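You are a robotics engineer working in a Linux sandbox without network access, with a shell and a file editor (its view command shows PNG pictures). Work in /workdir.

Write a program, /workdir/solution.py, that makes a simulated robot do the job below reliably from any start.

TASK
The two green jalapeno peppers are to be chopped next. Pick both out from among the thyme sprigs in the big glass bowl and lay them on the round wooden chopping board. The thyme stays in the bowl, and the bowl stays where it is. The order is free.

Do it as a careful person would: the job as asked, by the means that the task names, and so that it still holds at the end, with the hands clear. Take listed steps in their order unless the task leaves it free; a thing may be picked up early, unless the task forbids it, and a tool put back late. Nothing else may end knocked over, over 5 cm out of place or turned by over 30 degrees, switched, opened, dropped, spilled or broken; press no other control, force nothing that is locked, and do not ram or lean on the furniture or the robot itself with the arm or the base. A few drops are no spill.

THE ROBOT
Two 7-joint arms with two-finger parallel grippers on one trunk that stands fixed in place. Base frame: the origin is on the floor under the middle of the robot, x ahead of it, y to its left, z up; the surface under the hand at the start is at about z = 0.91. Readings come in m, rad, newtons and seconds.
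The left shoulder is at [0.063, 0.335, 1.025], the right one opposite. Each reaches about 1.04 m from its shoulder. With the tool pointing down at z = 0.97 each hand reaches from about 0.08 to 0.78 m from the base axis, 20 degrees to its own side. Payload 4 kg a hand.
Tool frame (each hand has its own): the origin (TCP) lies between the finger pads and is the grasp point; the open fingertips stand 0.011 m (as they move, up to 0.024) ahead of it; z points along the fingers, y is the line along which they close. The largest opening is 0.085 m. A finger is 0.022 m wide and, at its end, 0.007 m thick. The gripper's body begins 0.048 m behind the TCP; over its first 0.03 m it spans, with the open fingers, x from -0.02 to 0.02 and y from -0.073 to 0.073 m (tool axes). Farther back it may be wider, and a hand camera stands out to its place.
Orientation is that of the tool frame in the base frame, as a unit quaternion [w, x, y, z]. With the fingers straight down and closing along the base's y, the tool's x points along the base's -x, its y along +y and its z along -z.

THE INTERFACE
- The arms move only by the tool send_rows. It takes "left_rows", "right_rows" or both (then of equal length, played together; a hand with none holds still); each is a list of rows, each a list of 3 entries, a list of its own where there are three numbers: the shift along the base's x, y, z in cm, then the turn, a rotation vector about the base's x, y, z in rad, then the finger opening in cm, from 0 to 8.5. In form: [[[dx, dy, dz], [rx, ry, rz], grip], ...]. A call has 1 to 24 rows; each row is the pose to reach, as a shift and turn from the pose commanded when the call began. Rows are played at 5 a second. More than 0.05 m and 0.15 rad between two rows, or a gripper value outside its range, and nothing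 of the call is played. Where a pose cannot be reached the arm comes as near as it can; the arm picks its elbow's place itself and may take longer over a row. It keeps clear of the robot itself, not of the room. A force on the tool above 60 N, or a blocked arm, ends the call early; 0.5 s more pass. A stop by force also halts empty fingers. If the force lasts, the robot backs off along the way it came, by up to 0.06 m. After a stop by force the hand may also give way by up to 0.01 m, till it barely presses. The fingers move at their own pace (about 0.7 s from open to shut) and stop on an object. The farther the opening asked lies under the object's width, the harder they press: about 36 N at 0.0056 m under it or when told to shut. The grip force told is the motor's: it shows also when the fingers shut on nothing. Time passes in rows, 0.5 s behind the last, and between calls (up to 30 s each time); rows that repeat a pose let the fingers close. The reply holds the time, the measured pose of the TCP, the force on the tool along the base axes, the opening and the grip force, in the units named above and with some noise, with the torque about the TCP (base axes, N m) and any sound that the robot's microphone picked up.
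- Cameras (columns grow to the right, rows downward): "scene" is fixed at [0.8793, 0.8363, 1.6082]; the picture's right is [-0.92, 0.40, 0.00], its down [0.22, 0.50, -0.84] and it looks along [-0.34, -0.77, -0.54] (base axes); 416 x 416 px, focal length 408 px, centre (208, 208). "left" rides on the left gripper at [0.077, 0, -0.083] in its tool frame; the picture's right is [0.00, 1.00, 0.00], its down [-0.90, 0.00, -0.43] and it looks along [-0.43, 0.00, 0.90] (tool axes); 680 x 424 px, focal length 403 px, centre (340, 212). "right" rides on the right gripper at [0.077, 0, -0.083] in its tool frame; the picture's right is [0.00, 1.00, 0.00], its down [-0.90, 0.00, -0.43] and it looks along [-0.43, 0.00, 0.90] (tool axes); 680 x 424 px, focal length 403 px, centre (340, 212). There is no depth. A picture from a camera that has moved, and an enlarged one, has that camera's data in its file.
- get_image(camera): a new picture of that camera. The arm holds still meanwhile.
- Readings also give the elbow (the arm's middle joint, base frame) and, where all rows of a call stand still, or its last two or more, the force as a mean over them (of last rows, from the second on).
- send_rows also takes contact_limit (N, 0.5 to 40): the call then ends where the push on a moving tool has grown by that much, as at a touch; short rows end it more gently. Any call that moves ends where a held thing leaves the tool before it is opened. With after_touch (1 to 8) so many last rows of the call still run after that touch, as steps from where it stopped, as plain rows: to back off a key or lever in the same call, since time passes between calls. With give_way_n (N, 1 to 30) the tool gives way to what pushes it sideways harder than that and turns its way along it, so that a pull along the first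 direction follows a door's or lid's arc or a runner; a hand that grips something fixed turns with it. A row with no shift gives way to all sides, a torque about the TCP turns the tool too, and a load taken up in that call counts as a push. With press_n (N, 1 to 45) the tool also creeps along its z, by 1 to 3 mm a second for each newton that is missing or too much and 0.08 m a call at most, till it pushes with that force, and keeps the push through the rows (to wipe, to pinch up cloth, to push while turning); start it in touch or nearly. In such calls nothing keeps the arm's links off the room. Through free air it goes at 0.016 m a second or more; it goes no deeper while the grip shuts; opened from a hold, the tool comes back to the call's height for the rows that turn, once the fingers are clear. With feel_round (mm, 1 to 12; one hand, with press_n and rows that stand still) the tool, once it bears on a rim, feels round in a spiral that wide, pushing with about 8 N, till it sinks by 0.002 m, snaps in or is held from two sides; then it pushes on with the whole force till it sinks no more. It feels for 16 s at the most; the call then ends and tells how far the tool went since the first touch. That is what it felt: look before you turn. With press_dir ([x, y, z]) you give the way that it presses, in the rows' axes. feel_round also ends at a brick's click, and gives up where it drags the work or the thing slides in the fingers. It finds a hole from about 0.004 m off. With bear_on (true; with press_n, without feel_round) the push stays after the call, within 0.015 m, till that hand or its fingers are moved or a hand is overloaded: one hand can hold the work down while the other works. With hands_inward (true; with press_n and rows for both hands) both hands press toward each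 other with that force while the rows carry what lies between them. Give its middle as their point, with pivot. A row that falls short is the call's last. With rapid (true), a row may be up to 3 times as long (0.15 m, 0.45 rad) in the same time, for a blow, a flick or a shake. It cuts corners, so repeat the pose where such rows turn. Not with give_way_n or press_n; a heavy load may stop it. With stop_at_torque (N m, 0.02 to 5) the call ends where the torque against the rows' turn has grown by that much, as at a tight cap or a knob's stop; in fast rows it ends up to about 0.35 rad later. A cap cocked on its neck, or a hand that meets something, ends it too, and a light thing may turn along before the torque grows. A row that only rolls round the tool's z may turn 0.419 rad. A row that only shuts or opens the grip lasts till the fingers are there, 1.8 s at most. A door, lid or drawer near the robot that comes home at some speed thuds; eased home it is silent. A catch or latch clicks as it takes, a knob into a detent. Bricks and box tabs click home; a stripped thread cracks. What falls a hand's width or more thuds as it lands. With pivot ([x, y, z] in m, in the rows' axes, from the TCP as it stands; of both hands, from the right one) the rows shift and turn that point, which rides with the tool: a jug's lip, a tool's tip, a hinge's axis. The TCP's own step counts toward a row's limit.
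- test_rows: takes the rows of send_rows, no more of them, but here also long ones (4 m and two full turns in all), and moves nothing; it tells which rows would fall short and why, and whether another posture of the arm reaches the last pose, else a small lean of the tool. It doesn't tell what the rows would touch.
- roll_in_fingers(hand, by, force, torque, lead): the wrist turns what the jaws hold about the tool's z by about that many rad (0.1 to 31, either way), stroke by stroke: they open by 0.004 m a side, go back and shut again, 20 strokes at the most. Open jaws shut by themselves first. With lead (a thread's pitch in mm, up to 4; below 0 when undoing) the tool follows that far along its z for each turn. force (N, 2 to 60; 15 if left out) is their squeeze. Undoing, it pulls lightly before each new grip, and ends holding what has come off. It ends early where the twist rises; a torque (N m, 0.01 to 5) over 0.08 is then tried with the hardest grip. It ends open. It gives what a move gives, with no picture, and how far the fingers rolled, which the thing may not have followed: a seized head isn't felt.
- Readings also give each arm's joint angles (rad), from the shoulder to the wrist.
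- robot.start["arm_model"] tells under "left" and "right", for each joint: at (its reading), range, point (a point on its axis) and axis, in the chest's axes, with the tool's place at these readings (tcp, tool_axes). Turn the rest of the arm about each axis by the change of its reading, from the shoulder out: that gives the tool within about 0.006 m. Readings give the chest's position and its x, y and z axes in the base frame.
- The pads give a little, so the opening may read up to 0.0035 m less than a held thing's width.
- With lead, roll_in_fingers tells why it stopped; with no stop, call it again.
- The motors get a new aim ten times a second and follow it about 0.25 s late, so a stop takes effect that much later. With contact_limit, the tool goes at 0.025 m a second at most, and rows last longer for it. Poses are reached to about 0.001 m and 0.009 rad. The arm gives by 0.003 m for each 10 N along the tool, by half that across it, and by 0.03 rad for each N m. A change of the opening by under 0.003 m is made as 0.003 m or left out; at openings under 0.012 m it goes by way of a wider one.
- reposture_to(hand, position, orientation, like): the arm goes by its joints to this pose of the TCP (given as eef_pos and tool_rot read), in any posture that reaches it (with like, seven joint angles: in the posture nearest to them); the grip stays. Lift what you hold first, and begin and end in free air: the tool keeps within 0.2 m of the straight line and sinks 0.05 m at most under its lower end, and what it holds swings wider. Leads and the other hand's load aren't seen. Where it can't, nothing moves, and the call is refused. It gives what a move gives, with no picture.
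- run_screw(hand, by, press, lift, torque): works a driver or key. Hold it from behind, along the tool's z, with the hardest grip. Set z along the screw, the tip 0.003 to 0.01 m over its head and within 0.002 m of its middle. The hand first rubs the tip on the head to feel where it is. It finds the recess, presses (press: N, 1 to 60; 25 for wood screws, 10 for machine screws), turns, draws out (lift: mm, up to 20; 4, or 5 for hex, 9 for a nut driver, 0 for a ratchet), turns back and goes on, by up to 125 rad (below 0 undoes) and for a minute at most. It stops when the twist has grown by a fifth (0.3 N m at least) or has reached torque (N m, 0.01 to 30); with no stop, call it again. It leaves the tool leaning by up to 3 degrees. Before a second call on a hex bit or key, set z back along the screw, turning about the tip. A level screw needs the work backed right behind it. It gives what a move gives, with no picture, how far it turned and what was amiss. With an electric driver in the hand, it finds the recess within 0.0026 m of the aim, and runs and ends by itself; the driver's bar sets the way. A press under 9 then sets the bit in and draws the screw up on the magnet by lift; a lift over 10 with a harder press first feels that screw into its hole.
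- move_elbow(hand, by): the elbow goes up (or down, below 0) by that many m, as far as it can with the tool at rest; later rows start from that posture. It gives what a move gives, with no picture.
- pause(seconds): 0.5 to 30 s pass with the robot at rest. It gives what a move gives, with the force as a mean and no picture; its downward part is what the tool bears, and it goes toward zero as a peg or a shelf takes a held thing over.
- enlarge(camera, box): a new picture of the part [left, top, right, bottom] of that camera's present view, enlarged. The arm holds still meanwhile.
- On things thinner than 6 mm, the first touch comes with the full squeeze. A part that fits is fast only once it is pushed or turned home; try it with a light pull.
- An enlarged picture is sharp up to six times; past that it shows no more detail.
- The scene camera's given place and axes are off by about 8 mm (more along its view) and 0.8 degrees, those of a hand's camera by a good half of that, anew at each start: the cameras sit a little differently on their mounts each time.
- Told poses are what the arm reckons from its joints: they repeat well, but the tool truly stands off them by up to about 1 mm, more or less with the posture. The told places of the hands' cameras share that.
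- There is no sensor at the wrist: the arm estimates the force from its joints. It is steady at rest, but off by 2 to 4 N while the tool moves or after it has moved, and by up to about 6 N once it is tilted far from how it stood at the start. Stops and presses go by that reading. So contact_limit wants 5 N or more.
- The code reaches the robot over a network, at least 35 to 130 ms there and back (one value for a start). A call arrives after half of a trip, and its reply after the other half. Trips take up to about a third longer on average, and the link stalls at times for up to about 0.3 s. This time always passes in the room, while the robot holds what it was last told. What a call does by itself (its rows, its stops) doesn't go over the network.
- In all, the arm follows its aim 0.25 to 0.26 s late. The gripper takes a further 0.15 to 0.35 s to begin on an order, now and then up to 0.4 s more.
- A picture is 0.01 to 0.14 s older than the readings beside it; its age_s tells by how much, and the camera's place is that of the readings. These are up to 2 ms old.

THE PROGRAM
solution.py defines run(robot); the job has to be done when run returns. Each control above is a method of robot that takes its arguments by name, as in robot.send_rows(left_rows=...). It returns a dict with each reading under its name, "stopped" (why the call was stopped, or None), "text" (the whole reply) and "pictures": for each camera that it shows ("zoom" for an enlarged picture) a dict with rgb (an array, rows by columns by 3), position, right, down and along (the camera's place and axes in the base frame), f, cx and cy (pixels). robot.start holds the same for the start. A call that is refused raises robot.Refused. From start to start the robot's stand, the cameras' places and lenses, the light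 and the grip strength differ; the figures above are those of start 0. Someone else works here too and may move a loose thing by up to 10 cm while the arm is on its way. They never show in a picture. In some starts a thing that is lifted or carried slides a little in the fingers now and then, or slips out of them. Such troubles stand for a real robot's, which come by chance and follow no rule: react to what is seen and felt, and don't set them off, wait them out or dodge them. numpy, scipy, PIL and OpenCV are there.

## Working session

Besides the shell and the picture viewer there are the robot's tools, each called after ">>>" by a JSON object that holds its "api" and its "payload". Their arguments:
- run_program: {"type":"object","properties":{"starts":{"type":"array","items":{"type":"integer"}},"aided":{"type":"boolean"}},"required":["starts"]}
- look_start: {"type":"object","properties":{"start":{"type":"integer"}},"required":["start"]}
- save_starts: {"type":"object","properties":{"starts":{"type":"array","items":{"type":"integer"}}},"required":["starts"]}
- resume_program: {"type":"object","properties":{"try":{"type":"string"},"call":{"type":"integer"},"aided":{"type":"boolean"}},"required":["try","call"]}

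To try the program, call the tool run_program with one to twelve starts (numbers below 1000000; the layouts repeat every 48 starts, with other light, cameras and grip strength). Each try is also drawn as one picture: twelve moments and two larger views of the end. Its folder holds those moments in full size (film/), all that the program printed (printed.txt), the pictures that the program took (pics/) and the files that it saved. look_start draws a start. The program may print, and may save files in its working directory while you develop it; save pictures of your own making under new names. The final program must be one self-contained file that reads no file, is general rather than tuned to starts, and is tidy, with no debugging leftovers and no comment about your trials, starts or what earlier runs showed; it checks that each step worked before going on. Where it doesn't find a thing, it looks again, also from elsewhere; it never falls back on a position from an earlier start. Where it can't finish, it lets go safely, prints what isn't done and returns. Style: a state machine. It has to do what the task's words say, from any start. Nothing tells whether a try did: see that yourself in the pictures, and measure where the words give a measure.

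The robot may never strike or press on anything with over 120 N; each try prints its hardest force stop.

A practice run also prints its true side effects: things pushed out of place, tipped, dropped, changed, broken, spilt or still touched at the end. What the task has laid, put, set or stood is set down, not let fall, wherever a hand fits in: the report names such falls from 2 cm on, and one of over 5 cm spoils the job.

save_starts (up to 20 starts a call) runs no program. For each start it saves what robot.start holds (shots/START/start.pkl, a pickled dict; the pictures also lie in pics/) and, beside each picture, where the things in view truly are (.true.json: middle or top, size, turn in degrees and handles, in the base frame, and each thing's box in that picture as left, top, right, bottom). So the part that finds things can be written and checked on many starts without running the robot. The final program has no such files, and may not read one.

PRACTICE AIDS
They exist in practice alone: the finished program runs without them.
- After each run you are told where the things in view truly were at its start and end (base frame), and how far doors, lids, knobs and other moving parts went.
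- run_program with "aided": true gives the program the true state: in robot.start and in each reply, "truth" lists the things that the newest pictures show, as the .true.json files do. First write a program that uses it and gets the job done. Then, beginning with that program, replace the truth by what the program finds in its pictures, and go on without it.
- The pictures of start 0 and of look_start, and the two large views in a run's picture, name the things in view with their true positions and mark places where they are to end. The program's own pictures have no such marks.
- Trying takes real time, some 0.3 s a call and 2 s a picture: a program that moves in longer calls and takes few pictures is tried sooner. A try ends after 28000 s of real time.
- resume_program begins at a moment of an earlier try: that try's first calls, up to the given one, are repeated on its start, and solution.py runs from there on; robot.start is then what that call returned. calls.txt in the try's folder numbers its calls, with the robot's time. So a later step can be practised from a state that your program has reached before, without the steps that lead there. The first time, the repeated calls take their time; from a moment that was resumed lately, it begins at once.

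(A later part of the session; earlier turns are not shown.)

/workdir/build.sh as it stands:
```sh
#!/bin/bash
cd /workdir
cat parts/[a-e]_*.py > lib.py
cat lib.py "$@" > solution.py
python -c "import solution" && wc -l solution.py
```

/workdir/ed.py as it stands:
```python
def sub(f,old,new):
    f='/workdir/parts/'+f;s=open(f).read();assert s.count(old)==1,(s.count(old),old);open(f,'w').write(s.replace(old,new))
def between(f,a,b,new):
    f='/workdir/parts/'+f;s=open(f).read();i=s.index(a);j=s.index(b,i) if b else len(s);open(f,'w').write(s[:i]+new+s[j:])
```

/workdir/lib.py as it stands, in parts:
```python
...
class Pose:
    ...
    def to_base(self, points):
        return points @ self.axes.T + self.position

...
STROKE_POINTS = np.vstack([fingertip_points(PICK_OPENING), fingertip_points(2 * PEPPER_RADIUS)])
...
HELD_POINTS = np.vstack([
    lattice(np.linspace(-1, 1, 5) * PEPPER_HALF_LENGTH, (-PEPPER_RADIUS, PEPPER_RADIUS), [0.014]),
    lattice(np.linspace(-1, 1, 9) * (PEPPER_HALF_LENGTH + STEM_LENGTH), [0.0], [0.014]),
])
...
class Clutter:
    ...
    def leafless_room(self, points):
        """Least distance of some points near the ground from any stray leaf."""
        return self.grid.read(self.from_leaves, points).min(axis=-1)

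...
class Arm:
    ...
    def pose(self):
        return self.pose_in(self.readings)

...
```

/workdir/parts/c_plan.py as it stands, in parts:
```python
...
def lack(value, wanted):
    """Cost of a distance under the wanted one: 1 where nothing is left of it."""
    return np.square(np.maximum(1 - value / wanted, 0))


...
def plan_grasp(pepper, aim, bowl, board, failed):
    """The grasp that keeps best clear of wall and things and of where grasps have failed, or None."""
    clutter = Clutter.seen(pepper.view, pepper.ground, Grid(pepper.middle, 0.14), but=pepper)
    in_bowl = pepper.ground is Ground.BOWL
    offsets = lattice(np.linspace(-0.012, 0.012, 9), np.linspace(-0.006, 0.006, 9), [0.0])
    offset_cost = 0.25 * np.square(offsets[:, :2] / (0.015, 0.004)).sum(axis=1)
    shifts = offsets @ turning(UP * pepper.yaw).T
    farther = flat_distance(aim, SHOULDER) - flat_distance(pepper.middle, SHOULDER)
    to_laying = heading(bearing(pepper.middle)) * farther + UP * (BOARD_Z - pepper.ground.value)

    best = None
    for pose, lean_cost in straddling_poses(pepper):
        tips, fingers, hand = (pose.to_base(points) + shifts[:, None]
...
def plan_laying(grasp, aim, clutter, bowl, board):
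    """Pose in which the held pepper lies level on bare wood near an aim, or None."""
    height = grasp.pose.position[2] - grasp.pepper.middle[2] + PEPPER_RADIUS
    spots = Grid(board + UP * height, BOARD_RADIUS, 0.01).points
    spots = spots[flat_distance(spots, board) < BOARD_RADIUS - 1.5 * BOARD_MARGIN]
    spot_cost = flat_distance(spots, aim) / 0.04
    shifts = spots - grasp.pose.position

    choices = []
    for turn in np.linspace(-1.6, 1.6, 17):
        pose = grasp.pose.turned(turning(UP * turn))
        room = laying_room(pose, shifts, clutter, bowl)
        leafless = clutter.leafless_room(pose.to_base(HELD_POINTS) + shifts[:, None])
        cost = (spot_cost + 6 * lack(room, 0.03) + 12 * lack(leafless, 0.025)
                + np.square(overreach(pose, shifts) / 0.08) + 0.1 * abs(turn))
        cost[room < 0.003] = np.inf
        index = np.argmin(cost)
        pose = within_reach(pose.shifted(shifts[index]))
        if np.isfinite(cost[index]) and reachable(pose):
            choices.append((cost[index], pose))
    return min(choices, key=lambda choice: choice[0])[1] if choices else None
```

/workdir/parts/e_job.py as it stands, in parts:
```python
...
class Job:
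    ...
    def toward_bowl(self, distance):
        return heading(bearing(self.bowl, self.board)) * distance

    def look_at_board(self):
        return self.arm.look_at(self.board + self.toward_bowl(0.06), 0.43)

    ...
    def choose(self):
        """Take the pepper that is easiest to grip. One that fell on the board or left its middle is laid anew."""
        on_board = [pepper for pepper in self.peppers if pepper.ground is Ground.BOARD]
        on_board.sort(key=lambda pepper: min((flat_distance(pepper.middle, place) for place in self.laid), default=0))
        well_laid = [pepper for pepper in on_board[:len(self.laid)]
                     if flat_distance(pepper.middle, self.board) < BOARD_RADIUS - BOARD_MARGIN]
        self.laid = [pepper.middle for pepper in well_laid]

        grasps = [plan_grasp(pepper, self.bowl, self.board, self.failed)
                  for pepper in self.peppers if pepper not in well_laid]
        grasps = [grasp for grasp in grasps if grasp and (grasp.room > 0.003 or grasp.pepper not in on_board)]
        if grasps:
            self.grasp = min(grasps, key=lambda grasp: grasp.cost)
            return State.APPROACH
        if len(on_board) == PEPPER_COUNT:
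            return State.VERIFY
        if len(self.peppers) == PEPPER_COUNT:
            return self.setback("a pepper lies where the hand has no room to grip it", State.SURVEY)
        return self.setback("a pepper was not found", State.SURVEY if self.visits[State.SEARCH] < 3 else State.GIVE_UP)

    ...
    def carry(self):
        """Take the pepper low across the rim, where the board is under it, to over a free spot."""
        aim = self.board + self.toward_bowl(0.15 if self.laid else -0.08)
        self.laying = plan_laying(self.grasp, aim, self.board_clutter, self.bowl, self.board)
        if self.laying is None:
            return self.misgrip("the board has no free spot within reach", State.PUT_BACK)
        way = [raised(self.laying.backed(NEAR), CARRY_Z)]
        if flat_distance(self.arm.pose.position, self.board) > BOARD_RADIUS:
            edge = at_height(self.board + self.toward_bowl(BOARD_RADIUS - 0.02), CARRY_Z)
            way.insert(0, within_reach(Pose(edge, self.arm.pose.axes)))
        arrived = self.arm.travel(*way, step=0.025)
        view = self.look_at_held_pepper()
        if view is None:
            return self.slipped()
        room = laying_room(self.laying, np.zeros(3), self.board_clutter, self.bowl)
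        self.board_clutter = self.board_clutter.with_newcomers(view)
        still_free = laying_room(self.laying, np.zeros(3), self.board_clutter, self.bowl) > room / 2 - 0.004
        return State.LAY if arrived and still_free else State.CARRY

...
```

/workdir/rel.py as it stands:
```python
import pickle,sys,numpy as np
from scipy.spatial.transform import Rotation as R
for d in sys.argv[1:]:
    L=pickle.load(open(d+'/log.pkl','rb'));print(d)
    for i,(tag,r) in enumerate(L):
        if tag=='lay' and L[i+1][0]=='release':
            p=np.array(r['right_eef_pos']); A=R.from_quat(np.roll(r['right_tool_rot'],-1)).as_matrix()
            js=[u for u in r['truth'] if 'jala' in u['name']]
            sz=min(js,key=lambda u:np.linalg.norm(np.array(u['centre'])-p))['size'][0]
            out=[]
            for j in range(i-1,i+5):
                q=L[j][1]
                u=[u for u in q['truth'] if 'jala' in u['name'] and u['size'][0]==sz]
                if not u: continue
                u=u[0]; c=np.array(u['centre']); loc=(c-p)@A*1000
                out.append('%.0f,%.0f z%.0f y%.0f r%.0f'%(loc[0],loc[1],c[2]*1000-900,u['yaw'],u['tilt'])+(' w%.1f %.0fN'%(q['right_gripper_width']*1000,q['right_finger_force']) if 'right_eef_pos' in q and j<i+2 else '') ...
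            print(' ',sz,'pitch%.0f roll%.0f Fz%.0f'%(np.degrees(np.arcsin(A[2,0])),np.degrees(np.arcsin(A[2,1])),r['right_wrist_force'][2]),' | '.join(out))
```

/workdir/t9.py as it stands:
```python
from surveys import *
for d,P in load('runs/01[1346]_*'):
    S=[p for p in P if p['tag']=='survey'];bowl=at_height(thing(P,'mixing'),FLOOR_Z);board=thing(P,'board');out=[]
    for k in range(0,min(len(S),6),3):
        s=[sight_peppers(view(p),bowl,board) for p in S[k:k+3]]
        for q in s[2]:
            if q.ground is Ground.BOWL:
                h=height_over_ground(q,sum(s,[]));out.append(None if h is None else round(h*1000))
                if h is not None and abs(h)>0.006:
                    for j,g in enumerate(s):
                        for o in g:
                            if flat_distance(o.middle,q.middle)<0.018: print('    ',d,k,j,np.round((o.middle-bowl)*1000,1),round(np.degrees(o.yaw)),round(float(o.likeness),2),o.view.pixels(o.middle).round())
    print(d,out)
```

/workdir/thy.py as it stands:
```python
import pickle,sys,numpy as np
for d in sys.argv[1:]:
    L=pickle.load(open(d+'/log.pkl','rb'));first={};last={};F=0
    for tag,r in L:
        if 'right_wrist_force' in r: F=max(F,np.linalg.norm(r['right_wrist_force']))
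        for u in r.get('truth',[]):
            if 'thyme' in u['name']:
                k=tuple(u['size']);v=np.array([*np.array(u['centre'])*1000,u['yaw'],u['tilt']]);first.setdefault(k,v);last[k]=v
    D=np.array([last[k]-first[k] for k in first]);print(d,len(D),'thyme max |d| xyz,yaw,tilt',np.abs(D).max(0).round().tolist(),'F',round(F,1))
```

View /workdir/v/a.png

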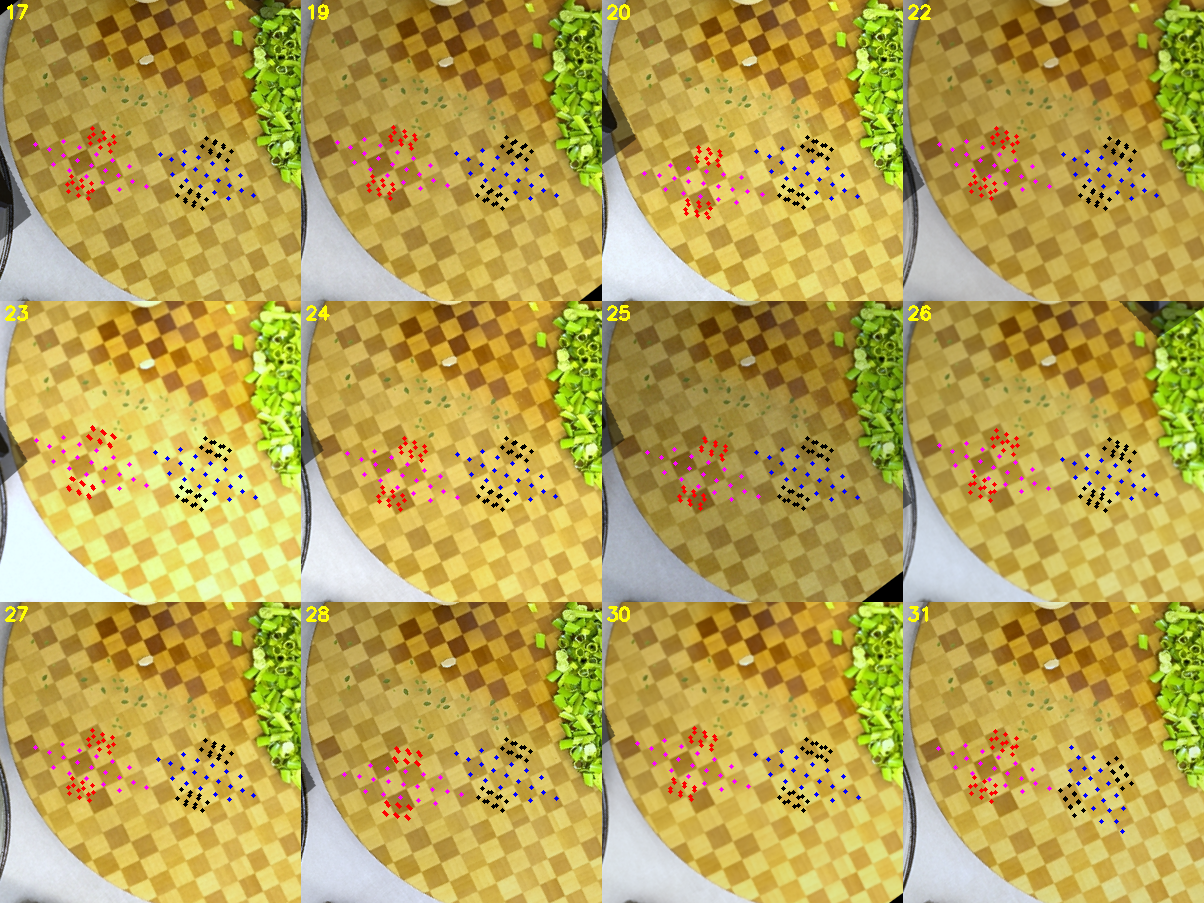

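```bash
cd /workdir && python - <<'E'
from ed import *
sub('e_job.py','''        aim = self.board + self.toward_bowl(0.15 if self.laid else -0.08)
        self.laying = plan_laying(self.grasp, aim,''','''        self.laying = plan_laying(self.grasp, self.laying_aim(),''')
sub('e_job.py','''    def look_at_board(self):''','''    def laying_aim(self):
        """The first pepper goes well in on the board, so that the second need not pass over it."""
        return self.board + self.toward_bowl(0.15 if self.laid else -0.08)

    def look_at_board(self):''')
sub('e_job.py','plan_grasp(pepper, self.bowl,','plan_grasp(pepper, self.laying_aim(), self.bowl,')
sub('c_plan.py','''        leafless = clutter.leafless_room(pose.to_base(HELD_POINTS) + shifts[:, None])
        cost = (spot_cost + 6 * lack(room, 0.03) + 12 * lack(leafless, 0.025)
''','''        held, fingers = (clutter.leafless_room(pose.to_base(points) + shifts[:, None])
                         for points in (HELD_POINTS, STROKE_POINTS))
        cost = (spot_cost + 6 * lack(room, 0.03) + 12 * lack(held, 0.025) + 3 * lack(fingers, 0.012)
''')
sub('c_plan.py','''    """The grasp that keeps best clear of wall and things and of where grasps have failed, or None."""''','''    """The grasp that keeps best clear of wall and things and of where grasps have failed, or None.

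    The hand leans about as it will have to at the aim on the board, so that the pepper arrives level.
    """''')
E
./build.sh parts/z_dev.py; python t12.py 'runs/011_*'
```

```text
1086 solution.py
011_start12  | [ 81. -41.] r91 lean 21>32 podpitch 10 room 33 leaf 32 | [  76. -139.] r159 lean 14>21 podpitch -7 room 19 leaf 28
011_start13  | [ 108. -110.] r154 lean 24>24 podpitch 0 room 14 leaf 23 | [-39. -40.] r56 lean 5>5 podpitch 0 room 9 leaf 17
011_start14  | [ 80. -31.] r86 lean 24>28 podpitch 3 room 25 leaf 25 | [ 106. -115.] r156 lean 10>21 podpitch -8 room 23 leaf 46
011_start15  | [-41. -40.] r57 lean 20>20 podpitch 0 room 12 leaf 12 | [  53. -148.] r157 lean 5>7 podpitch -3 room 10 leaf 17
011_start16  | [ 82. -30.] r87 lean 24>35 podpitch 10 room 26 leaf 29 | [  79. -137.] r158 lean 17>24 podpitch -7 room 19 leaf 29
011_start21  | [ 91. -40.] r99 lean 24>35 podpitch 10 room 29 leaf 31 | [  79. -137.] r158 lean 17>24 podpitch -7 room 18 leaf 24
011_start29  | [ 79. -31.] r85 lean 24>28 podpitch 4 room 30 leaf 29 | [  75. -136.] r156 lean 10>15 podpitch -5 room 17 leaf 30
011_start7  | [-41. -42.] r59 lean 24>24 podpitch -0 room 7 leaf 19 | [  56. -150.] r160 lean 14>19 podpitch -6 room 4 leaf 18
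```

>>> {"api": "run_program", "payload": {"starts": [30,31,27,23,24,32,33,36], "aided": true}}

```text
start 30: the program ran to its end; ended at 110 s after 73 calls; force stops 0; side effects: none; picture: runs/017_start30/film.png
truly, at the start (base frame, m): jalapeno pepper middle [0.757, -0.23, 0.931], turned -78.0 degrees; round chopping board middle [0.636, 0.15, 0.925], turned -155.0 degrees; jalapeno pepper middle [0.701, -0.229, 0.93], turned -19.0 degrees; peeled onion middle [0.522, 0.063, 0.966], turned -89.0 degrees; green onion trimming middle [0.46, -0.044, 0.912], turned -55.0 degrees; garlic chip middle [0.606, 0.066, 0.942], turned -72.0 degrees; onion peel middle [0.555, -0.518, 0.958], turned -18.0 degrees; dishwasher program dial middle [0.383, 0.2, 0.777], turned to 0.0 degrees (shut 0.0, open 240.0); onion peel middle [0.54, -0.511, 0.93], turned -90.0 degrees; glass mixing bowl middle [0.739, -0.198, 0.96], turned -90.0 degrees; green onion trimming middle [0.563, -0.496, 0.916], turned -10.0 degrees; onion peel middle [0.57, -0.509, 0.934], turned -17.0 degrees; scrap tub middle [0.575, -0.515, 0.952], turned -90.0 degrees; onion peel middle [0.562, -0.523, 0.938], turned -49.0 degrees; onion peel middle [0.572, -0.541, 0.965], turned 88.0 degrees; dishwasher start button middle [0.392, -0.08, 0.771], slid to -0.0 (shut 0.0, open 0.002)
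truly, at the end (base frame, m): jalapeno pepper middle [0.719, 0.029, 0.953], turned -113.0 degrees; round chopping board middle [0.636, 0.15, 0.925], turned -155.0 degrees; jalapeno pepper middle [0.71, 0.112, 0.952], turned 62.0 degrees; peeled onion middle [0.522, 0.063, 0.966], turned -89.0 degrees; garlic chip middle [0.606, 0.066, 0.942], turned -72.0 degrees; silicone spatula middle [0.475, 0.45, 0.916], turned 70.0 degrees; salt shaker middle [0.6, 0.535, 0.954], turned -90.0 degrees; green onion trimming middle [0.46, -0.044, 0.912], turned -55.0 degrees; thyme sprig middle [0.754, -0.15, 0.932], turned 4.0 degrees; glass mixing bowl middle [0.739, -0.198, 0.96], turned -90.0 degrees; thyme sprig middle [0.769, -0.165, 0.942], turned 1.0 degrees; thyme sprig middle [0.768, -0.17, 0.93], turned 1.0 degrees; thyme sprig middle [0.776, -0.181, 0.943], turned -4.0 degrees
truly, parts that move: dishwasher program dial turns from 0 (shut) to 240 (open) degrees: 0 at the start, 0 to 0 on the way, 0 at the end; dishwasher start button slides from 0 (shut) to 2 (open) mm: -0 at the start, -0 to -0 on the way, -0 at the end
Both peppers lie on the chopping board.
choose(BOWL c0.5 r6) grip(12N) carry lay(-0mm) choose(BOWL c0.1 r10) grip(8N) carry lay(1mm) verify t=110

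start 31: the program ran to its end; ended at 104 s after 73 calls; force stops 0; side effects: none; picture: runs/017_start31/film.png
truly, at the start (base frame, m): jalapeno pepper middle [0.807, -0.18, 0.931], turned -78.0 degrees; round chopping board middle [0.686, 0.2, 0.925], turned -155.0 degrees; jalapeno pepper middle [0.751, -0.179, 0.93], turned -19.0 degrees; peeled onion middle [0.572, 0.113, 0.966], turned -89.0 degrees; green onion trimming middle [0.51, 0.006, 0.912], turned -55.0 degrees; garlic chip middle [0.656, 0.116, 0.942], turned -72.0 degrees; onion peel middle [0.605, -0.468, 0.958], turned -18.0 degrees; onion peel middle [0.591, -0.461, 0.93], turned -90.0 degrees; green onion trimming middle [0.613, -0.446, 0.916], turned -10.0 degrees; onion peel middle [0.62, -0.459, 0.934], turned -17.0 degrees; scrap tub middle [0.625, -0.465, 0.952], turned -90.0 degrees; onion peel middle [0.612, -0.473, 0.938], turned -49.0 degrees; onion peel middle [0.622, -0.491, 0.965], turned 89.0 degrees; dishwasher start button middle [0.442, -0.03, 0.771], slid to -0.0 (shut 0.0, open 0.002); onion peel middle [0.643, -0.487, 0.949], turned 20.0 degrees; onion peel middle [0.654, -0.471, 0.933], turned -86.0 degrees
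truly, at the end (base frame, m): jalapeno pepper middle [0.768, 0.064, 0.952], turned -127.0 degrees; round chopping board middle [0.686, 0.2, 0.925], turned -155.0 degrees; jalapeno pepper middle [0.773, 0.157, 0.952], turned 74.0 degrees; peeled onion middle [0.572, 0.113, 0.966], turned -89.0 degrees; garlic chip middle [0.656, 0.116, 0.942], turned -72.0 degrees; silicone spatula middle [0.525, 0.5, 0.916], turned 70.0 degrees; green onion trimming middle [0.51, 0.006, 0.912], turned -55.0 degrees; glass mixing bowl middle [0.789, -0.148, 0.96], turned -90.0 degrees; thyme sprig middle [0.804, -0.1, 0.932], turned 4.0 degrees; salt shaker middle [0.65, 0.585, 0.954], turned -90.0 degrees; thyme sprig middle [0.819, -0.115, 0.942], turned 1.0 degrees; thyme sprig middle [0.818, -0.12, 0.93], turned 1.0 degrees; thyme sprig middle [0.826, -0.131, 0.943], turned -4.0 degrees; dishwasher power button middle [0.442, 0.31, 0.771], slid to -0.0 (shut 0.0, open 0.002); thyme sprig middle [0.824, -0.152, 0.943], turned -15.0 degrees
truly, parts that move: dishwasher start button slides from 0 (shut) to 2 (open) mm: -0 at the start, -0 to -0 on the way, -0 at the end; dishwasher power button slides from 0 (shut) to 2 (open) mm: -0 at the start, -0 to -0 on the way, -0 at the end
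Both peppers lie on the chopping board.
choose(BOWL c1.3 r6) grip(13N) carry lay(3mm) choose(BOWL c0.5 r7) grip(12N) carry lay(4mm) verify t=104

start 27: the program ran to its end; ended at 104 s after 75 calls; force stops 0; side effects: none; picture: runs/017_start27/film.png
truly, at the start (base frame, m): jalapeno pepper middle [0.757, -0.13, 0.931], turned -78.0 degrees; round chopping board middle [0.636, 0.25, 0.925], turned -155.0 degrees; jalapeno pepper middle [0.701, -0.129, 0.93], turned -19.0 degrees; peeled onion middle [0.522, 0.163, 0.966], turned -89.0 degrees; green onion trimming middle [0.46, 0.056, 0.912], turned -55.0 degrees; garlic chip middle [0.606, 0.166, 0.942], turned -72.0 degrees; onion peel middle [0.555, -0.418, 0.958], turned -18.0 degrees; dishwasher program dial middle [0.383, 0.3, 0.777], turned to 0.0 degrees (shut 0.0, open 240.0); dishwasher start button middle [0.392, 0.02, 0.771], slid to -0.0 (shut 0.0, open 0.002); onion peel middle [0.54, -0.411, 0.93], turned -90.0 degrees; green onion trimming middle [0.563, -0.396, 0.916], turned -10.0 degrees; onion peel middle [0.57, -0.409, 0.934], turned -17.0 degrees; scrap tub middle [0.575, -0.415, 0.952], turned -90.0 degrees; onion peel middle [0.562, -0.423, 0.938], turned -49.0 degrees; onion peel middle [0.572, -0.441, 0.965], turned 88.0 degrees; glass mixing bowl middle [0.739, -0.098, 0.96], turned -90.0 degrees
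truly, at the end (base frame, m): jalapeno pepper middle [0.722, 0.13, 0.953], turned -115.0 degrees; round chopping board middle [0.636, 0.25, 0.925], turned -155.0 degrees; jalapeno pepper middle [0.712, 0.214, 0.952], turned 60.0 degrees; peeled onion middle [0.522, 0.163, 0.966], turned -89.0 degrees; garlic chip middle [0.606, 0.166, 0.942], turned -72.0 degrees; silicone spatula middle [0.475, 0.55, 0.916], turned 70.0 degrees; green onion trimming middle [0.46, 0.056, 0.912], turned -55.0 degrees; glass mixing bowl middle [0.739, -0.098, 0.96], turned -90.0 degrees; salt shaker middle [0.6, 0.635, 0.954], turned -90.0 degrees; thyme sprig middle [0.754, -0.05, 0.932], turned 4.0 degrees; thyme sprig middle [0.769, -0.065, 0.942], turned 1.0 degrees; dishwasher power button middle [0.392, 0.36, 0.771], slid to -0.0 (shut 0.0, open 0.002); dishwasher program dial middle [0.383, 0.3, 0.777], turned to 0.0 degrees (shut 0.0, open 240.0); thyme sprig middle [0.768, -0.07, 0.93], turned 1.0 degrees; thyme sprig middle [0.776, -0.081, 0.943], turned -4.0 degrees; thyme sprig middle [0.773, -0.102, 0.943], turned -15.0 degrees
truly, parts that move: dishwasher program dial turns from 0 (shut) to 240 (open) degrees: 0 at the start, 0 to 0 on the way, 0 at the end; dishwasher start button slides from 0 (shut) to 2 (open) mm: -0 at the start, -0 to -0 on the way, -0 at the end; dishwasher power button slides from 0 (shut) to 2 (open) mm: -0 at the start, -0 to -0 on the way, -0 at the end
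   ! grip ['stopped:stopped in row 2 (right hand): the held thing left the tool; the commanded pose is now the']
   ! grip ['stopped:stopped in row 2 (right hand): the held thing left the tool; the commanded pose is now the']
Both peppers lie on the chopping board.
choose(BOWL c1.3 r5) grip(14N) carry lay(4mm) choose(BOWL c0.3 r9) grip(13N) carry lay(-0mm) verify t=104

start 23: the program ran to its end; ended at 111 s after 73 calls; force stops 0; side effects: none; picture: runs/017_start23/film.png
truly, at the start (base frame, m): jalapeno pepper middle [0.707, -0.18, 0.931], turned -78.0 degrees; round chopping board middle [0.586, 0.2, 0.925], turned -155.0 degrees; jalapeno pepper middle [0.651, -0.179, 0.93], turned -19.0 degrees; peeled onion middle [0.472, 0.113, 0.966], turned -89.0 degrees; green onion trimming middle [0.41, 0.006, 0.912], turned -55.0 degrees; garlic chip middle [0.556, 0.116, 0.942], turned -72.0 degrees; dishwasher program dial middle [0.333, 0.25, 0.777], turned to 0.0 degrees (shut 0.0, open 240.0); dishwasher start button middle [0.342, -0.03, 0.771], slid to -0.0 (shut 0.0, open 0.002); onion peel middle [0.505, -0.468, 0.958], turned -18.0 degrees; onion peel middle [0.49, -0.461, 0.93], turned -90.0 degrees; scrap tub middle [0.525, -0.465, 0.952], turned -90.0 degrees; onion peel middle [0.52, -0.459, 0.934], turned -17.0 degrees; green onion trimming middle [0.513, -0.446, 0.916], turned -10.0 degrees; onion peel middle [0.522, -0.491, 0.965], turned 88.0 degrees; onion peel middle [0.512, -0.473, 0.938], turned -49.0 degrees
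truly, at the end (base frame, m): jalapeno pepper middle [0.662, 0.068, 0.952], turned -117.0 degrees; round chopping board middle [0.586, 0.2, 0.925], turned -155.0 degrees; jalapeno pepper middle [0.665, 0.161, 0.952], turned 62.0 degrees; peeled onion middle [0.472, 0.113, 0.966], turned -89.0 degrees; garlic chip middle [0.556, 0.116, 0.942], turned -72.0 degrees; silicone spatula middle [0.425, 0.5, 0.916], turned 70.0 degrees; salt shaker middle [0.55, 0.585, 0.954], turned -90.0 degrees; green onion trimming middle [0.41, 0.006, 0.912], turned -55.0 degrees; thyme sprig middle [0.704, -0.1, 0.932], turned 4.0 degrees; glass mixing bowl middle [0.689, -0.148, 0.96], turned -90.0 degrees; thyme sprig middle [0.719, -0.115, 0.942], turned 1.0 degrees; thyme sprig middle [0.718, -0.12, 0.93], turned 1.0 degrees; thyme sprig middle [0.726, -0.132, 0.943], turned -4.0 degrees; butter pat middle [0.684, 0.526, 0.923]; thyme sprig middle [0.724, -0.153, 0.943], turned -15.0 degrees; corn cob middle [0.87, 0.068, 0.934], turned -113.0 degrees
truly, parts that move: dishwasher program dial turns from 0 (shut) to 240 (open) degrees: 0 at the start, 0 to 0 on the way, 0 at the end; dishwasher start button slides from 0 (shut) to 2 (open) mm: -0 at the start, -0 to -0 on the way, -0 at the end
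Both peppers lie on the chopping board.
choose(BOWL c0.6 r6) grip(14N) carry lay(0mm) choose(BOWL c0.1 r9) grip(9N) carry lay(1mm) verify t=111

start 24: the program ran to its end; ended at 103 s after 73 calls; force stops 0; side effects: none; picture: runs/017_start24/film.png
truly, at the start (base frame, m): jalapeno pepper middle [0.757, -0.18, 0.931], turned -78.0 degrees; round chopping board middle [0.636, 0.2, 0.925], turned -155.0 degrees; jalapeno pepper middle [0.701, -0.179, 0.93], turned -19.0 degrees; peeled onion middle [0.522, 0.113, 0.966], turned -89.0 degrees; green onion trimming middle [0.46, 0.006, 0.912], turned -55.0 degrees; garlic chip middle [0.606, 0.116, 0.942], turned -72.0 degrees; dishwasher start button middle [0.392, -0.03, 0.771], slid to -0.0 (shut 0.0, open 0.002); dishwasher program dial middle [0.383, 0.25, 0.777], turned to 0.0 degrees (shut 0.0, open 240.0); onion peel middle [0.555, -0.468, 0.958], turned -18.0 degrees; onion peel middle [0.54, -0.461, 0.93], turned -90.0 degrees; green onion trimming middle [0.563, -0.446, 0.916], turned -10.0 degrees; onion peel middle [0.57, -0.459, 0.934], turned -17.0 degrees; dishwasher power button middle [0.392, 0.31, 0.771], slid to -0.0 (shut 0.0, open 0.002); scrap tub middle [0.575, -0.465, 0.952], turned -90.0 degrees; onion peel middle [0.562, -0.473, 0.938], turned -49.0 degrees
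truly, at the end (base frame, m): jalapeno pepper middle [0.723, 0.077, 0.953], turned -116.0 degrees; round chopping board middle [0.636, 0.2, 0.925], turned -155.0 degrees; jalapeno pepper middle [0.714, 0.163, 0.952], turned 61.0 degrees; peeled onion middle [0.522, 0.113, 0.966], turned -89.0 degrees; garlic chip middle [0.606, 0.116, 0.942], turned -72.0 degrees; silicone spatula middle [0.475, 0.5, 0.916], turned 70.0 degrees; green onion trimming middle [0.46, 0.006, 0.912], turned -55.0 degrees; salt shaker middle [0.6, 0.585, 0.954], turned -90.0 degrees; glass mixing bowl middle [0.739, -0.148, 0.96], turned -90.0 degrees; thyme sprig middle [0.754, -0.1, 0.932], turned 4.0 degrees; thyme sprig middle [0.769, -0.115, 0.942], turned 1.0 degrees; thyme sprig middle [0.768, -0.12, 0.93], turned 1.0 degrees; dishwasher power button middle [0.392, 0.31, 0.771], slid to -0.0 (shut 0.0, open 0.002); thyme sprig middle [0.776, -0.131, 0.943], turned -4.0 degrees; thyme sprig middle [0.774, -0.152, 0.943], turned -16.0 degrees; dishwasher program dial middle [0.383, 0.25, 0.777], turned to 0.0 degrees (shut 0.0, open 240.0)
truly, parts that move: dishwasher start button slides from 0 (shut) to 2 (open) mm: -0 at the start, -0 to -0 on the way, -0 at the end; dishwasher program dial turns from 0 (shut) to 240 (open) degrees: 0 at the start, 0 to 0 on the way, 0 at the end; dishwasher power button slides from 0 (shut) to 2 (open) mm: -0 at the start, -0 to -0 on the way, -0 at the end
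   ! grip ['stopped:stopped in row 2 (right hand): the held thing left the tool; the commanded pose is now the']
Both peppers lie on the chopping board.
choose(BOWL c0.9 r7) grip(4N) carry lay(-1mm) choose(BOWL c0.2 r7) grip(13N) carry lay(-0mm) verify t=103

start 32: the program ran to its end; ended at 106 s after 73 calls; force stops 0; side effects: none; picture: runs/017_start32/film.png
truly, at the start (base frame, m): jalapeno pepper middle [0.757, -0.13, 0.931], turned -78.0 degrees; round chopping board middle [0.636, 0.25, 0.925], turned -155.0 degrees; jalapeno pepper middle [0.701, -0.129, 0.93], turned -19.0 degrees; peeled onion middle [0.522, 0.163, 0.966], turned -89.0 degrees; green onion trimming middle [0.46, 0.056, 0.912], turned -55.0 degrees; garlic chip middle [0.606, 0.166, 0.942], turned -72.0 degrees; onion peel middle [0.555, -0.418, 0.958], turned -18.0 degrees; onion peel middle [0.54, -0.411, 0.93], turned -90.0 degrees; dishwasher start button middle [0.392, 0.02, 0.771], slid to -0.0 (shut 0.0, open 0.002); green onion trimming middle [0.563, -0.396, 0.916], turned -10.0 degrees; onion peel middle [0.57, -0.409, 0.934], turned -17.0 degrees; scrap tub middle [0.575, -0.415, 0.952], turned -90.0 degrees; onion peel middle [0.562, -0.423, 0.938], turned -49.0 degrees; onion peel middle [0.572, -0.441, 0.965], turned 88.0 degrees; dishwasher program dial middle [0.383, 0.3, 0.777], turned to 0.0 degrees (shut 0.0, open 240.0); onion peel middle [0.593, -0.437, 0.949], turned 20.0 degrees
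truly, at the end (base frame, m): jalapeno pepper middle [0.716, 0.122, 0.952], turned -126.0 degrees; round chopping board middle [0.636, 0.25, 0.925], turned -155.0 degrees; jalapeno pepper middle [0.716, 0.212, 0.952], turned 61.0 degrees; peeled onion middle [0.522, 0.163, 0.966], turned -89.0 degrees; garlic chip middle [0.606, 0.166, 0.942], turned -72.0 degrees; silicone spatula middle [0.475, 0.55, 0.916], turned 70.0 degrees; green onion trimming middle [0.46, 0.056, 0.912], turned -55.0 degrees; glass mixing bowl middle [0.739, -0.098, 0.96], turned -90.0 degrees; salt shaker middle [0.6, 0.635, 0.954], turned -90.0 degrees; thyme sprig middle [0.754, -0.05, 0.932], turned 4.0 degrees; thyme sprig middle [0.769, -0.065, 0.942], turned 1.0 degrees; dishwasher power button middle [0.392, 0.36, 0.771], slid to -0.0 (shut 0.0, open 0.002); dishwasher program dial middle [0.383, 0.3, 0.777], turned to 0.0 degrees (shut 0.0, open 240.0); thyme sprig middle [0.768, -0.07, 0.93], turned 1.0 degrees; thyme sprig middle [0.776, -0.081, 0.943], turned -4.0 degrees; thyme sprig middle [0.774, -0.103, 0.943], turned -15.0 degrees
truly, parts that move: dishwasher start button slides from 0 (shut) to 2 (open) mm: -0 at the start, -0 to -0 on the way, -0 at the end; dishwasher program dial turns from 0 (shut) to 240 (open) degrees: 0 at the start, 0 to 0 on the way, 0 at the end; dishwasher power button slides from 0 (shut) to 2 (open) mm: -0 at the start, -0 to -0 on the way, -0 at the end
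Both peppers lie on the chopping board.
choose(BOWL c1.2 r6) grip(9N) carry lay(1mm) choose(BOWL c0.4 r7) grip(8N) carry lay(-1mm) verify t=106

start 33: the program ran to its end; ended at 105 s after 72 calls; force stops 0; side effects: none; picture: runs/017_start33/film.png
truly, at the start (base frame, m): jalapeno pepper middle [0.707, -0.18, 0.931], turned -78.0 degrees; round chopping board middle [0.586, 0.2, 0.925], turned -155.0 degrees; jalapeno pepper middle [0.651, -0.179, 0.93], turned -19.0 degrees; peeled onion middle [0.472, 0.113, 0.966], turned -89.0 degrees; green onion trimming middle [0.41, 0.006, 0.912], turned -55.0 degrees; garlic chip middle [0.556, 0.116, 0.942], turned -72.0 degrees; onion peel middle [0.505, -0.468, 0.958], turned -18.0 degrees; onion peel middle [0.491, -0.461, 0.93], turned -90.0 degrees; scrap tub middle [0.525, -0.465, 0.952], turned -90.0 degrees; onion peel middle [0.52, -0.459, 0.934], turned -17.0 degrees; green onion trimming middle [0.513, -0.446, 0.916], turned -10.0 degrees; onion peel middle [0.512, -0.473, 0.938], turned -49.0 degrees; onion peel middle [0.522, -0.491, 0.965], turned 89.0 degrees; glass mixing bowl middle [0.689, -0.148, 0.96], turned -90.0 degrees; onion peel middle [0.543, -0.487, 0.949], turned 20.0 degrees; onion peel middle [0.554, -0.471, 0.933], turned -86.0 degrees
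truly, at the end (base frame, m): jalapeno pepper middle [0.68, 0.088, 0.953], turned -114.0 degrees; round chopping board middle [0.586, 0.2, 0.925], turned -155.0 degrees; jalapeno pepper middle [0.66, 0.161, 0.952], turned 62.0 degrees; peeled onion middle [0.472, 0.113, 0.966], turned -89.0 degrees; garlic chip middle [0.556, 0.116, 0.942], turned -72.0 degrees; silicone spatula middle [0.425, 0.5, 0.916], turned 70.0 degrees; salt shaker middle [0.55, 0.585, 0.954], turned -90.0 degrees; green onion trimming middle [0.41, 0.006, 0.912], turned -55.0 degrees; thyme sprig middle [0.704, -0.099, 0.932], turned 4.0 degrees; glass mixing bowl middle [0.689, -0.148, 0.96], turned -90.0 degrees; thyme sprig middle [0.719, -0.115, 0.942], turned 1.0 degrees; thyme sprig middle [0.718, -0.12, 0.93], turned 1.0 degrees; thyme sprig middle [0.726, -0.132, 0.943], turned -4.0 degrees; butter pat middle [0.684, 0.526, 0.923]; corn cob middle [0.87, 0.068, 0.934], turned -113.0 degrees; dishwasher program dial middle [0.333, 0.25, 0.777], turned to 0.0 degrees (shut 0.0, open 240.0)
truly, parts that move: dishwasher program dial turns from 0 (shut) to 240 (open) degrees: 0 at the start, 0 to 0 on the way, 0 at the end
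   ! grip ['stopped:stopped in row 2 (right hand): the held thing left the tool; the commanded pose is now the']
Both peppers lie on the chopping board.
choose(BOWL c0.6 r6) grip(4N) carry lay(-1mm) choose(BOWL c0.1 r9) grip(14N) carry lay(1mm) verify t=105

start 36: the program ran to its end; ended at 110 s after 73 calls; force stops 0; side effects: none; picture: runs/017_start36/film.png
truly, at the start (base frame, m): jalapeno pepper middle [0.757, -0.13, 0.931], turned -78.0 degrees; round chopping board middle [0.636, 0.25, 0.925], turned -155.0 degrees; jalapeno pepper middle [0.701, -0.129, 0.93], turned -19.0 degrees; peeled onion middle [0.522, 0.163, 0.966], turned -89.0 degrees; green onion trimming middle [0.46, 0.056, 0.912], turned -55.0 degrees; garlic chip middle [0.606, 0.166, 0.942], turned -72.0 degrees; onion peel middle [0.555, -0.418, 0.958], turned -18.0 degrees; onion peel middle [0.54, -0.411, 0.93], turned -90.0 degrees; dishwasher start button middle [0.392, 0.02, 0.771], slid to -0.0 (shut 0.0, open 0.002); dishwasher program dial middle [0.383, 0.3, 0.777], turned to 0.0 degrees (shut 0.0, open 240.0); scrap tub middle [0.575, -0.415, 0.952], turned -90.0 degrees; onion peel middle [0.57, -0.409, 0.934], turned -17.0 degrees; onion peel middle [0.562, -0.423, 0.938], turned -49.0 degrees; onion peel middle [0.572, -0.441, 0.965], turned 88.0 degrees; onion peel middle [0.593, -0.437, 0.949], turned 20.0 degrees; dishwasher power button middle [0.392, 0.36, 0.771], slid to -0.0 (shut 0.0, open 0.002)
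truly, at the end (base frame, m): jalapeno pepper middle [0.718, 0.134, 0.952], turned -116.0 degrees; round chopping board middle [0.636, 0.25, 0.925], turned -155.0 degrees; jalapeno pepper middle [0.707, 0.212, 0.952], turned 61.0 degrees; peeled onion middle [0.522, 0.163, 0.966], turned -89.0 degrees; garlic chip middle [0.606, 0.166, 0.942], turned -72.0 degrees; silicone spatula middle [0.475, 0.55, 0.916], turned 70.0 degrees; green onion trimming middle [0.46, 0.056, 0.912], turned -55.0 degrees; glass mixing bowl middle [0.739, -0.098, 0.96], turned -90.0 degrees; salt shaker middle [0.6, 0.635, 0.954], turned -90.0 degrees; thyme sprig middle [0.754, -0.05, 0.932], turned 4.0 degrees; thyme sprig middle [0.769, -0.065, 0.942], turned 1.0 degrees; dishwasher power button middle [0.392, 0.36, 0.771], slid to -0.0 (shut 0.0, open 0.002); dishwasher program dial middle [0.383, 0.3, 0.777], turned to 0.0 degrees (shut 0.0, open 240.0); thyme sprig middle [0.768, -0.07, 0.93], turned 1.0 degrees; thyme sprig middle [0.776, -0.081, 0.943], turned -4.0 degrees; thyme sprig middle [0.774, -0.102, 0.943], turned -15.0 degrees
truly, parts that move: dishwasher start button slides from 0 (shut) to 2 (open) mm: -0 at the start, -0 to -0 on the way, -0 at the end; dishwasher program dial turns from 0 (shut) to 240 (open) degrees: 0 at the start, 0 to 0 on the way, 0 at the end; dishwasher power button slides from 0 (shut) to 2 (open) mm: -0 at the start, -0 to -0 on the way, -0 at the end
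Both peppers lie on the chopping board.
choose(BOWL c1.2 r7) grip(8N) carry lay(-2mm) choose(BOWL c0.3 r8) grip(8N) carry lay(-1mm) verify t=110
```

```bash
cd /workdir && python rel.py runs/017_* | cut -d'|' -f1,2,3,6; sed -i "s#load('runs/01\[1346\]_\*')#load(__import__('sys').argv[1])#" t9.py; python t9.py 'runs/017_*'; python thy.py runs/017_*
```

```text
runs/017_start23
  0.099 pitch24 roll4 Fz2 -9,0 z70 y62 r37 | -15,-0 z53 y62 r37 w24.1 14N | -16,-0 z52 y61 r35 w25.6 1N | -16,-0 z52 y62 r36
  0.094 pitch6 roll4 Fz1 9,0 z69 y-117 r30 | 7,-1 z52 y-117 r31 w26.0 8N | 8,-1 z52 y-117 r33 w27.9 0N | 7,-1 z52 y-117 r33
runs/017_start24
  0.099 pitch28 roll4 Fz2 -8,2 z68 y62 r38 | -14,0 z52 y61 r36 w24.9 3N | -13,-0 z52 y61 r36 w28.3 0N | -13,-0 z52 y61 r36
  0.094 pitch12 roll12 Fz2 10,3 z71 y-113 r27 | 6,-0 z54 y-114 r26 w27.2 13N | 7,-0 z52 y-116 r30 w27.9 0N | 6,0 z53 y-116 r28
runs/017_start27
  0.099 pitch32 roll6 Fz2 -9,1 z68 y63 r35 | -16,0 z55 y63 r35 w24.4 13N | -14,-0 z52 y60 r30 w25.2 2N | -14,-0 z52 y60 r28
  0.094 pitch14 roll16 Fz2 15,4 z74 y-113 r35 | 11,0 z56 y-115 r34 w26.8 9N | 10,-1 z52 y-115 r30 w28.8 0N | 10,-1 z53 y-115 r28
runs/017_start30
  0.099 pitch22 roll3 Fz1 -5,-0 z70 y62 r34 | -11,-0 z53 y62 r36 w24.5 12N | -12,-0 z52 y62 r36 w25.7 0N | -12,-0 z52 y62 r36
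  0.094 pitch8 roll8 Fz2 13,2 z70 y-111 r32 | 10,-1 z54 y-111 r31 w26.4 8N | 10,0 z52 y-112 r31 w28.8 0N | 10,0 z53 y-113 r28
runs/017_start31
  0.099 pitch34 roll13 Fz1 -8,4 z69 y74 r30 | -15,0 z55 y73 r28 w24.4 12N | -17,1 z52 y74 r36 w25.5 1N | -17,1 z52 y74 r36
  0.094 pitch13 roll23 Fz0 6,4 z73 y-124 r44 | 4,0 z60 y-128 r43 w26.7 11N | 3,-1 z53 y-127 r24 w28.7 0N | 3,-3 z52 y-127 r31
runs/017_start32
  0.099 pitch32 roll6 Fz1 -6,2 z70 y61 r29 | -14,0 z54 y61 r29 w24.4 9N | -14,1 z52 y61 r36 w25.2 1N | -14,1 z52 y61 r36
  0.094 pitch14 roll16 Fz3 9,5 z73 y-123 r32 | 5,1 z55 y-125 r31 w27.2 8N | 5,-0 z52 y-126 r33 w27.9 1N | 4,0 z52 y-126 r33
runs/017_start33
  0.099 pitch24 roll5 Fz-0 -8,1 z71 y62 r36 | -15,-0 z52 y62 r35 w24.8 4N | -16,-1 z52 y62 r36 w28.4 0N | -16,-1 z52 y62 r36
  0.094 pitch10 roll6 Fz0 12,0 z73 y-110 r32 | 8,-1 z55 y-112 r30 w26.5 10N | 8,1 z53 y-114 r29 w28.4 0N | 8,1 z53 y-114 r28
runs/017_start36
  0.099 pitch31 roll6 Fz4 -3,2 z71 y61 r32 | -12,1 z53 y61 r32 w24.5 8N | -13,1 z52 y61 r36 w25.7 1N | -13,1 z52 y61 r36
  0.094 pitch15 roll15 Fz4 13,5 z73 y-113 r31 | 9,1 z55 y-115 r29 w27.6 8N | 8,-1 z52 y-115 r31 w28.3 1N | 8,-0 z52 y-116 r33
017_start23 [1, 0, 2]
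017_start24 [4, 3, 2]
017_start27 [1, 1, 1]
017_start30 [1, 2, 2]
017_start31 [-1, -2, 2]
017_start32 [1, None, 1]
017_start33 [1, 2, -1]
017_start36 [0, 1, 0]
runs/017_start23 7 thyme max |d| xyz,yaw,tilt [2.0, 1.0, 0.0, 1.0, 3.0] F 2.6
runs/017_start24 7 thyme max |d| xyz,yaw,tilt [2.0, 1.0, 0.0, 2.0, 3.0] F 2.5
runs/017_start27 7 thyme max |d| xyz,yaw,tilt [1.0, 1.0, 0.0, 1.0, 3.0] F 3.6
runs/017_start30 7 thyme max |d| xyz,yaw,tilt [2.0, 1.0, 0.0, 1.0, 3.0] F 3.8
runs/017_start31 7 thyme max |d| xyz,yaw,tilt [1.0, 1.0, 0.0, 1.0, 2.0] F 3.5
runs/017_start32 7 thyme max |d| xyz,yaw,tilt [2.0, 1.0, 0.0, 1.0, 3.0] F 3.5
runs/017_start33 7 thyme max |d| xyz,yaw,tilt [1.0, 1.0, 0.0, 1.0, 2.0] F 2.4
runs/017_start36 7 thyme max |d| xyz,yaw,tilt [2.0, 1.0, 0.0, 1.0, 3.0] F 4.7
```

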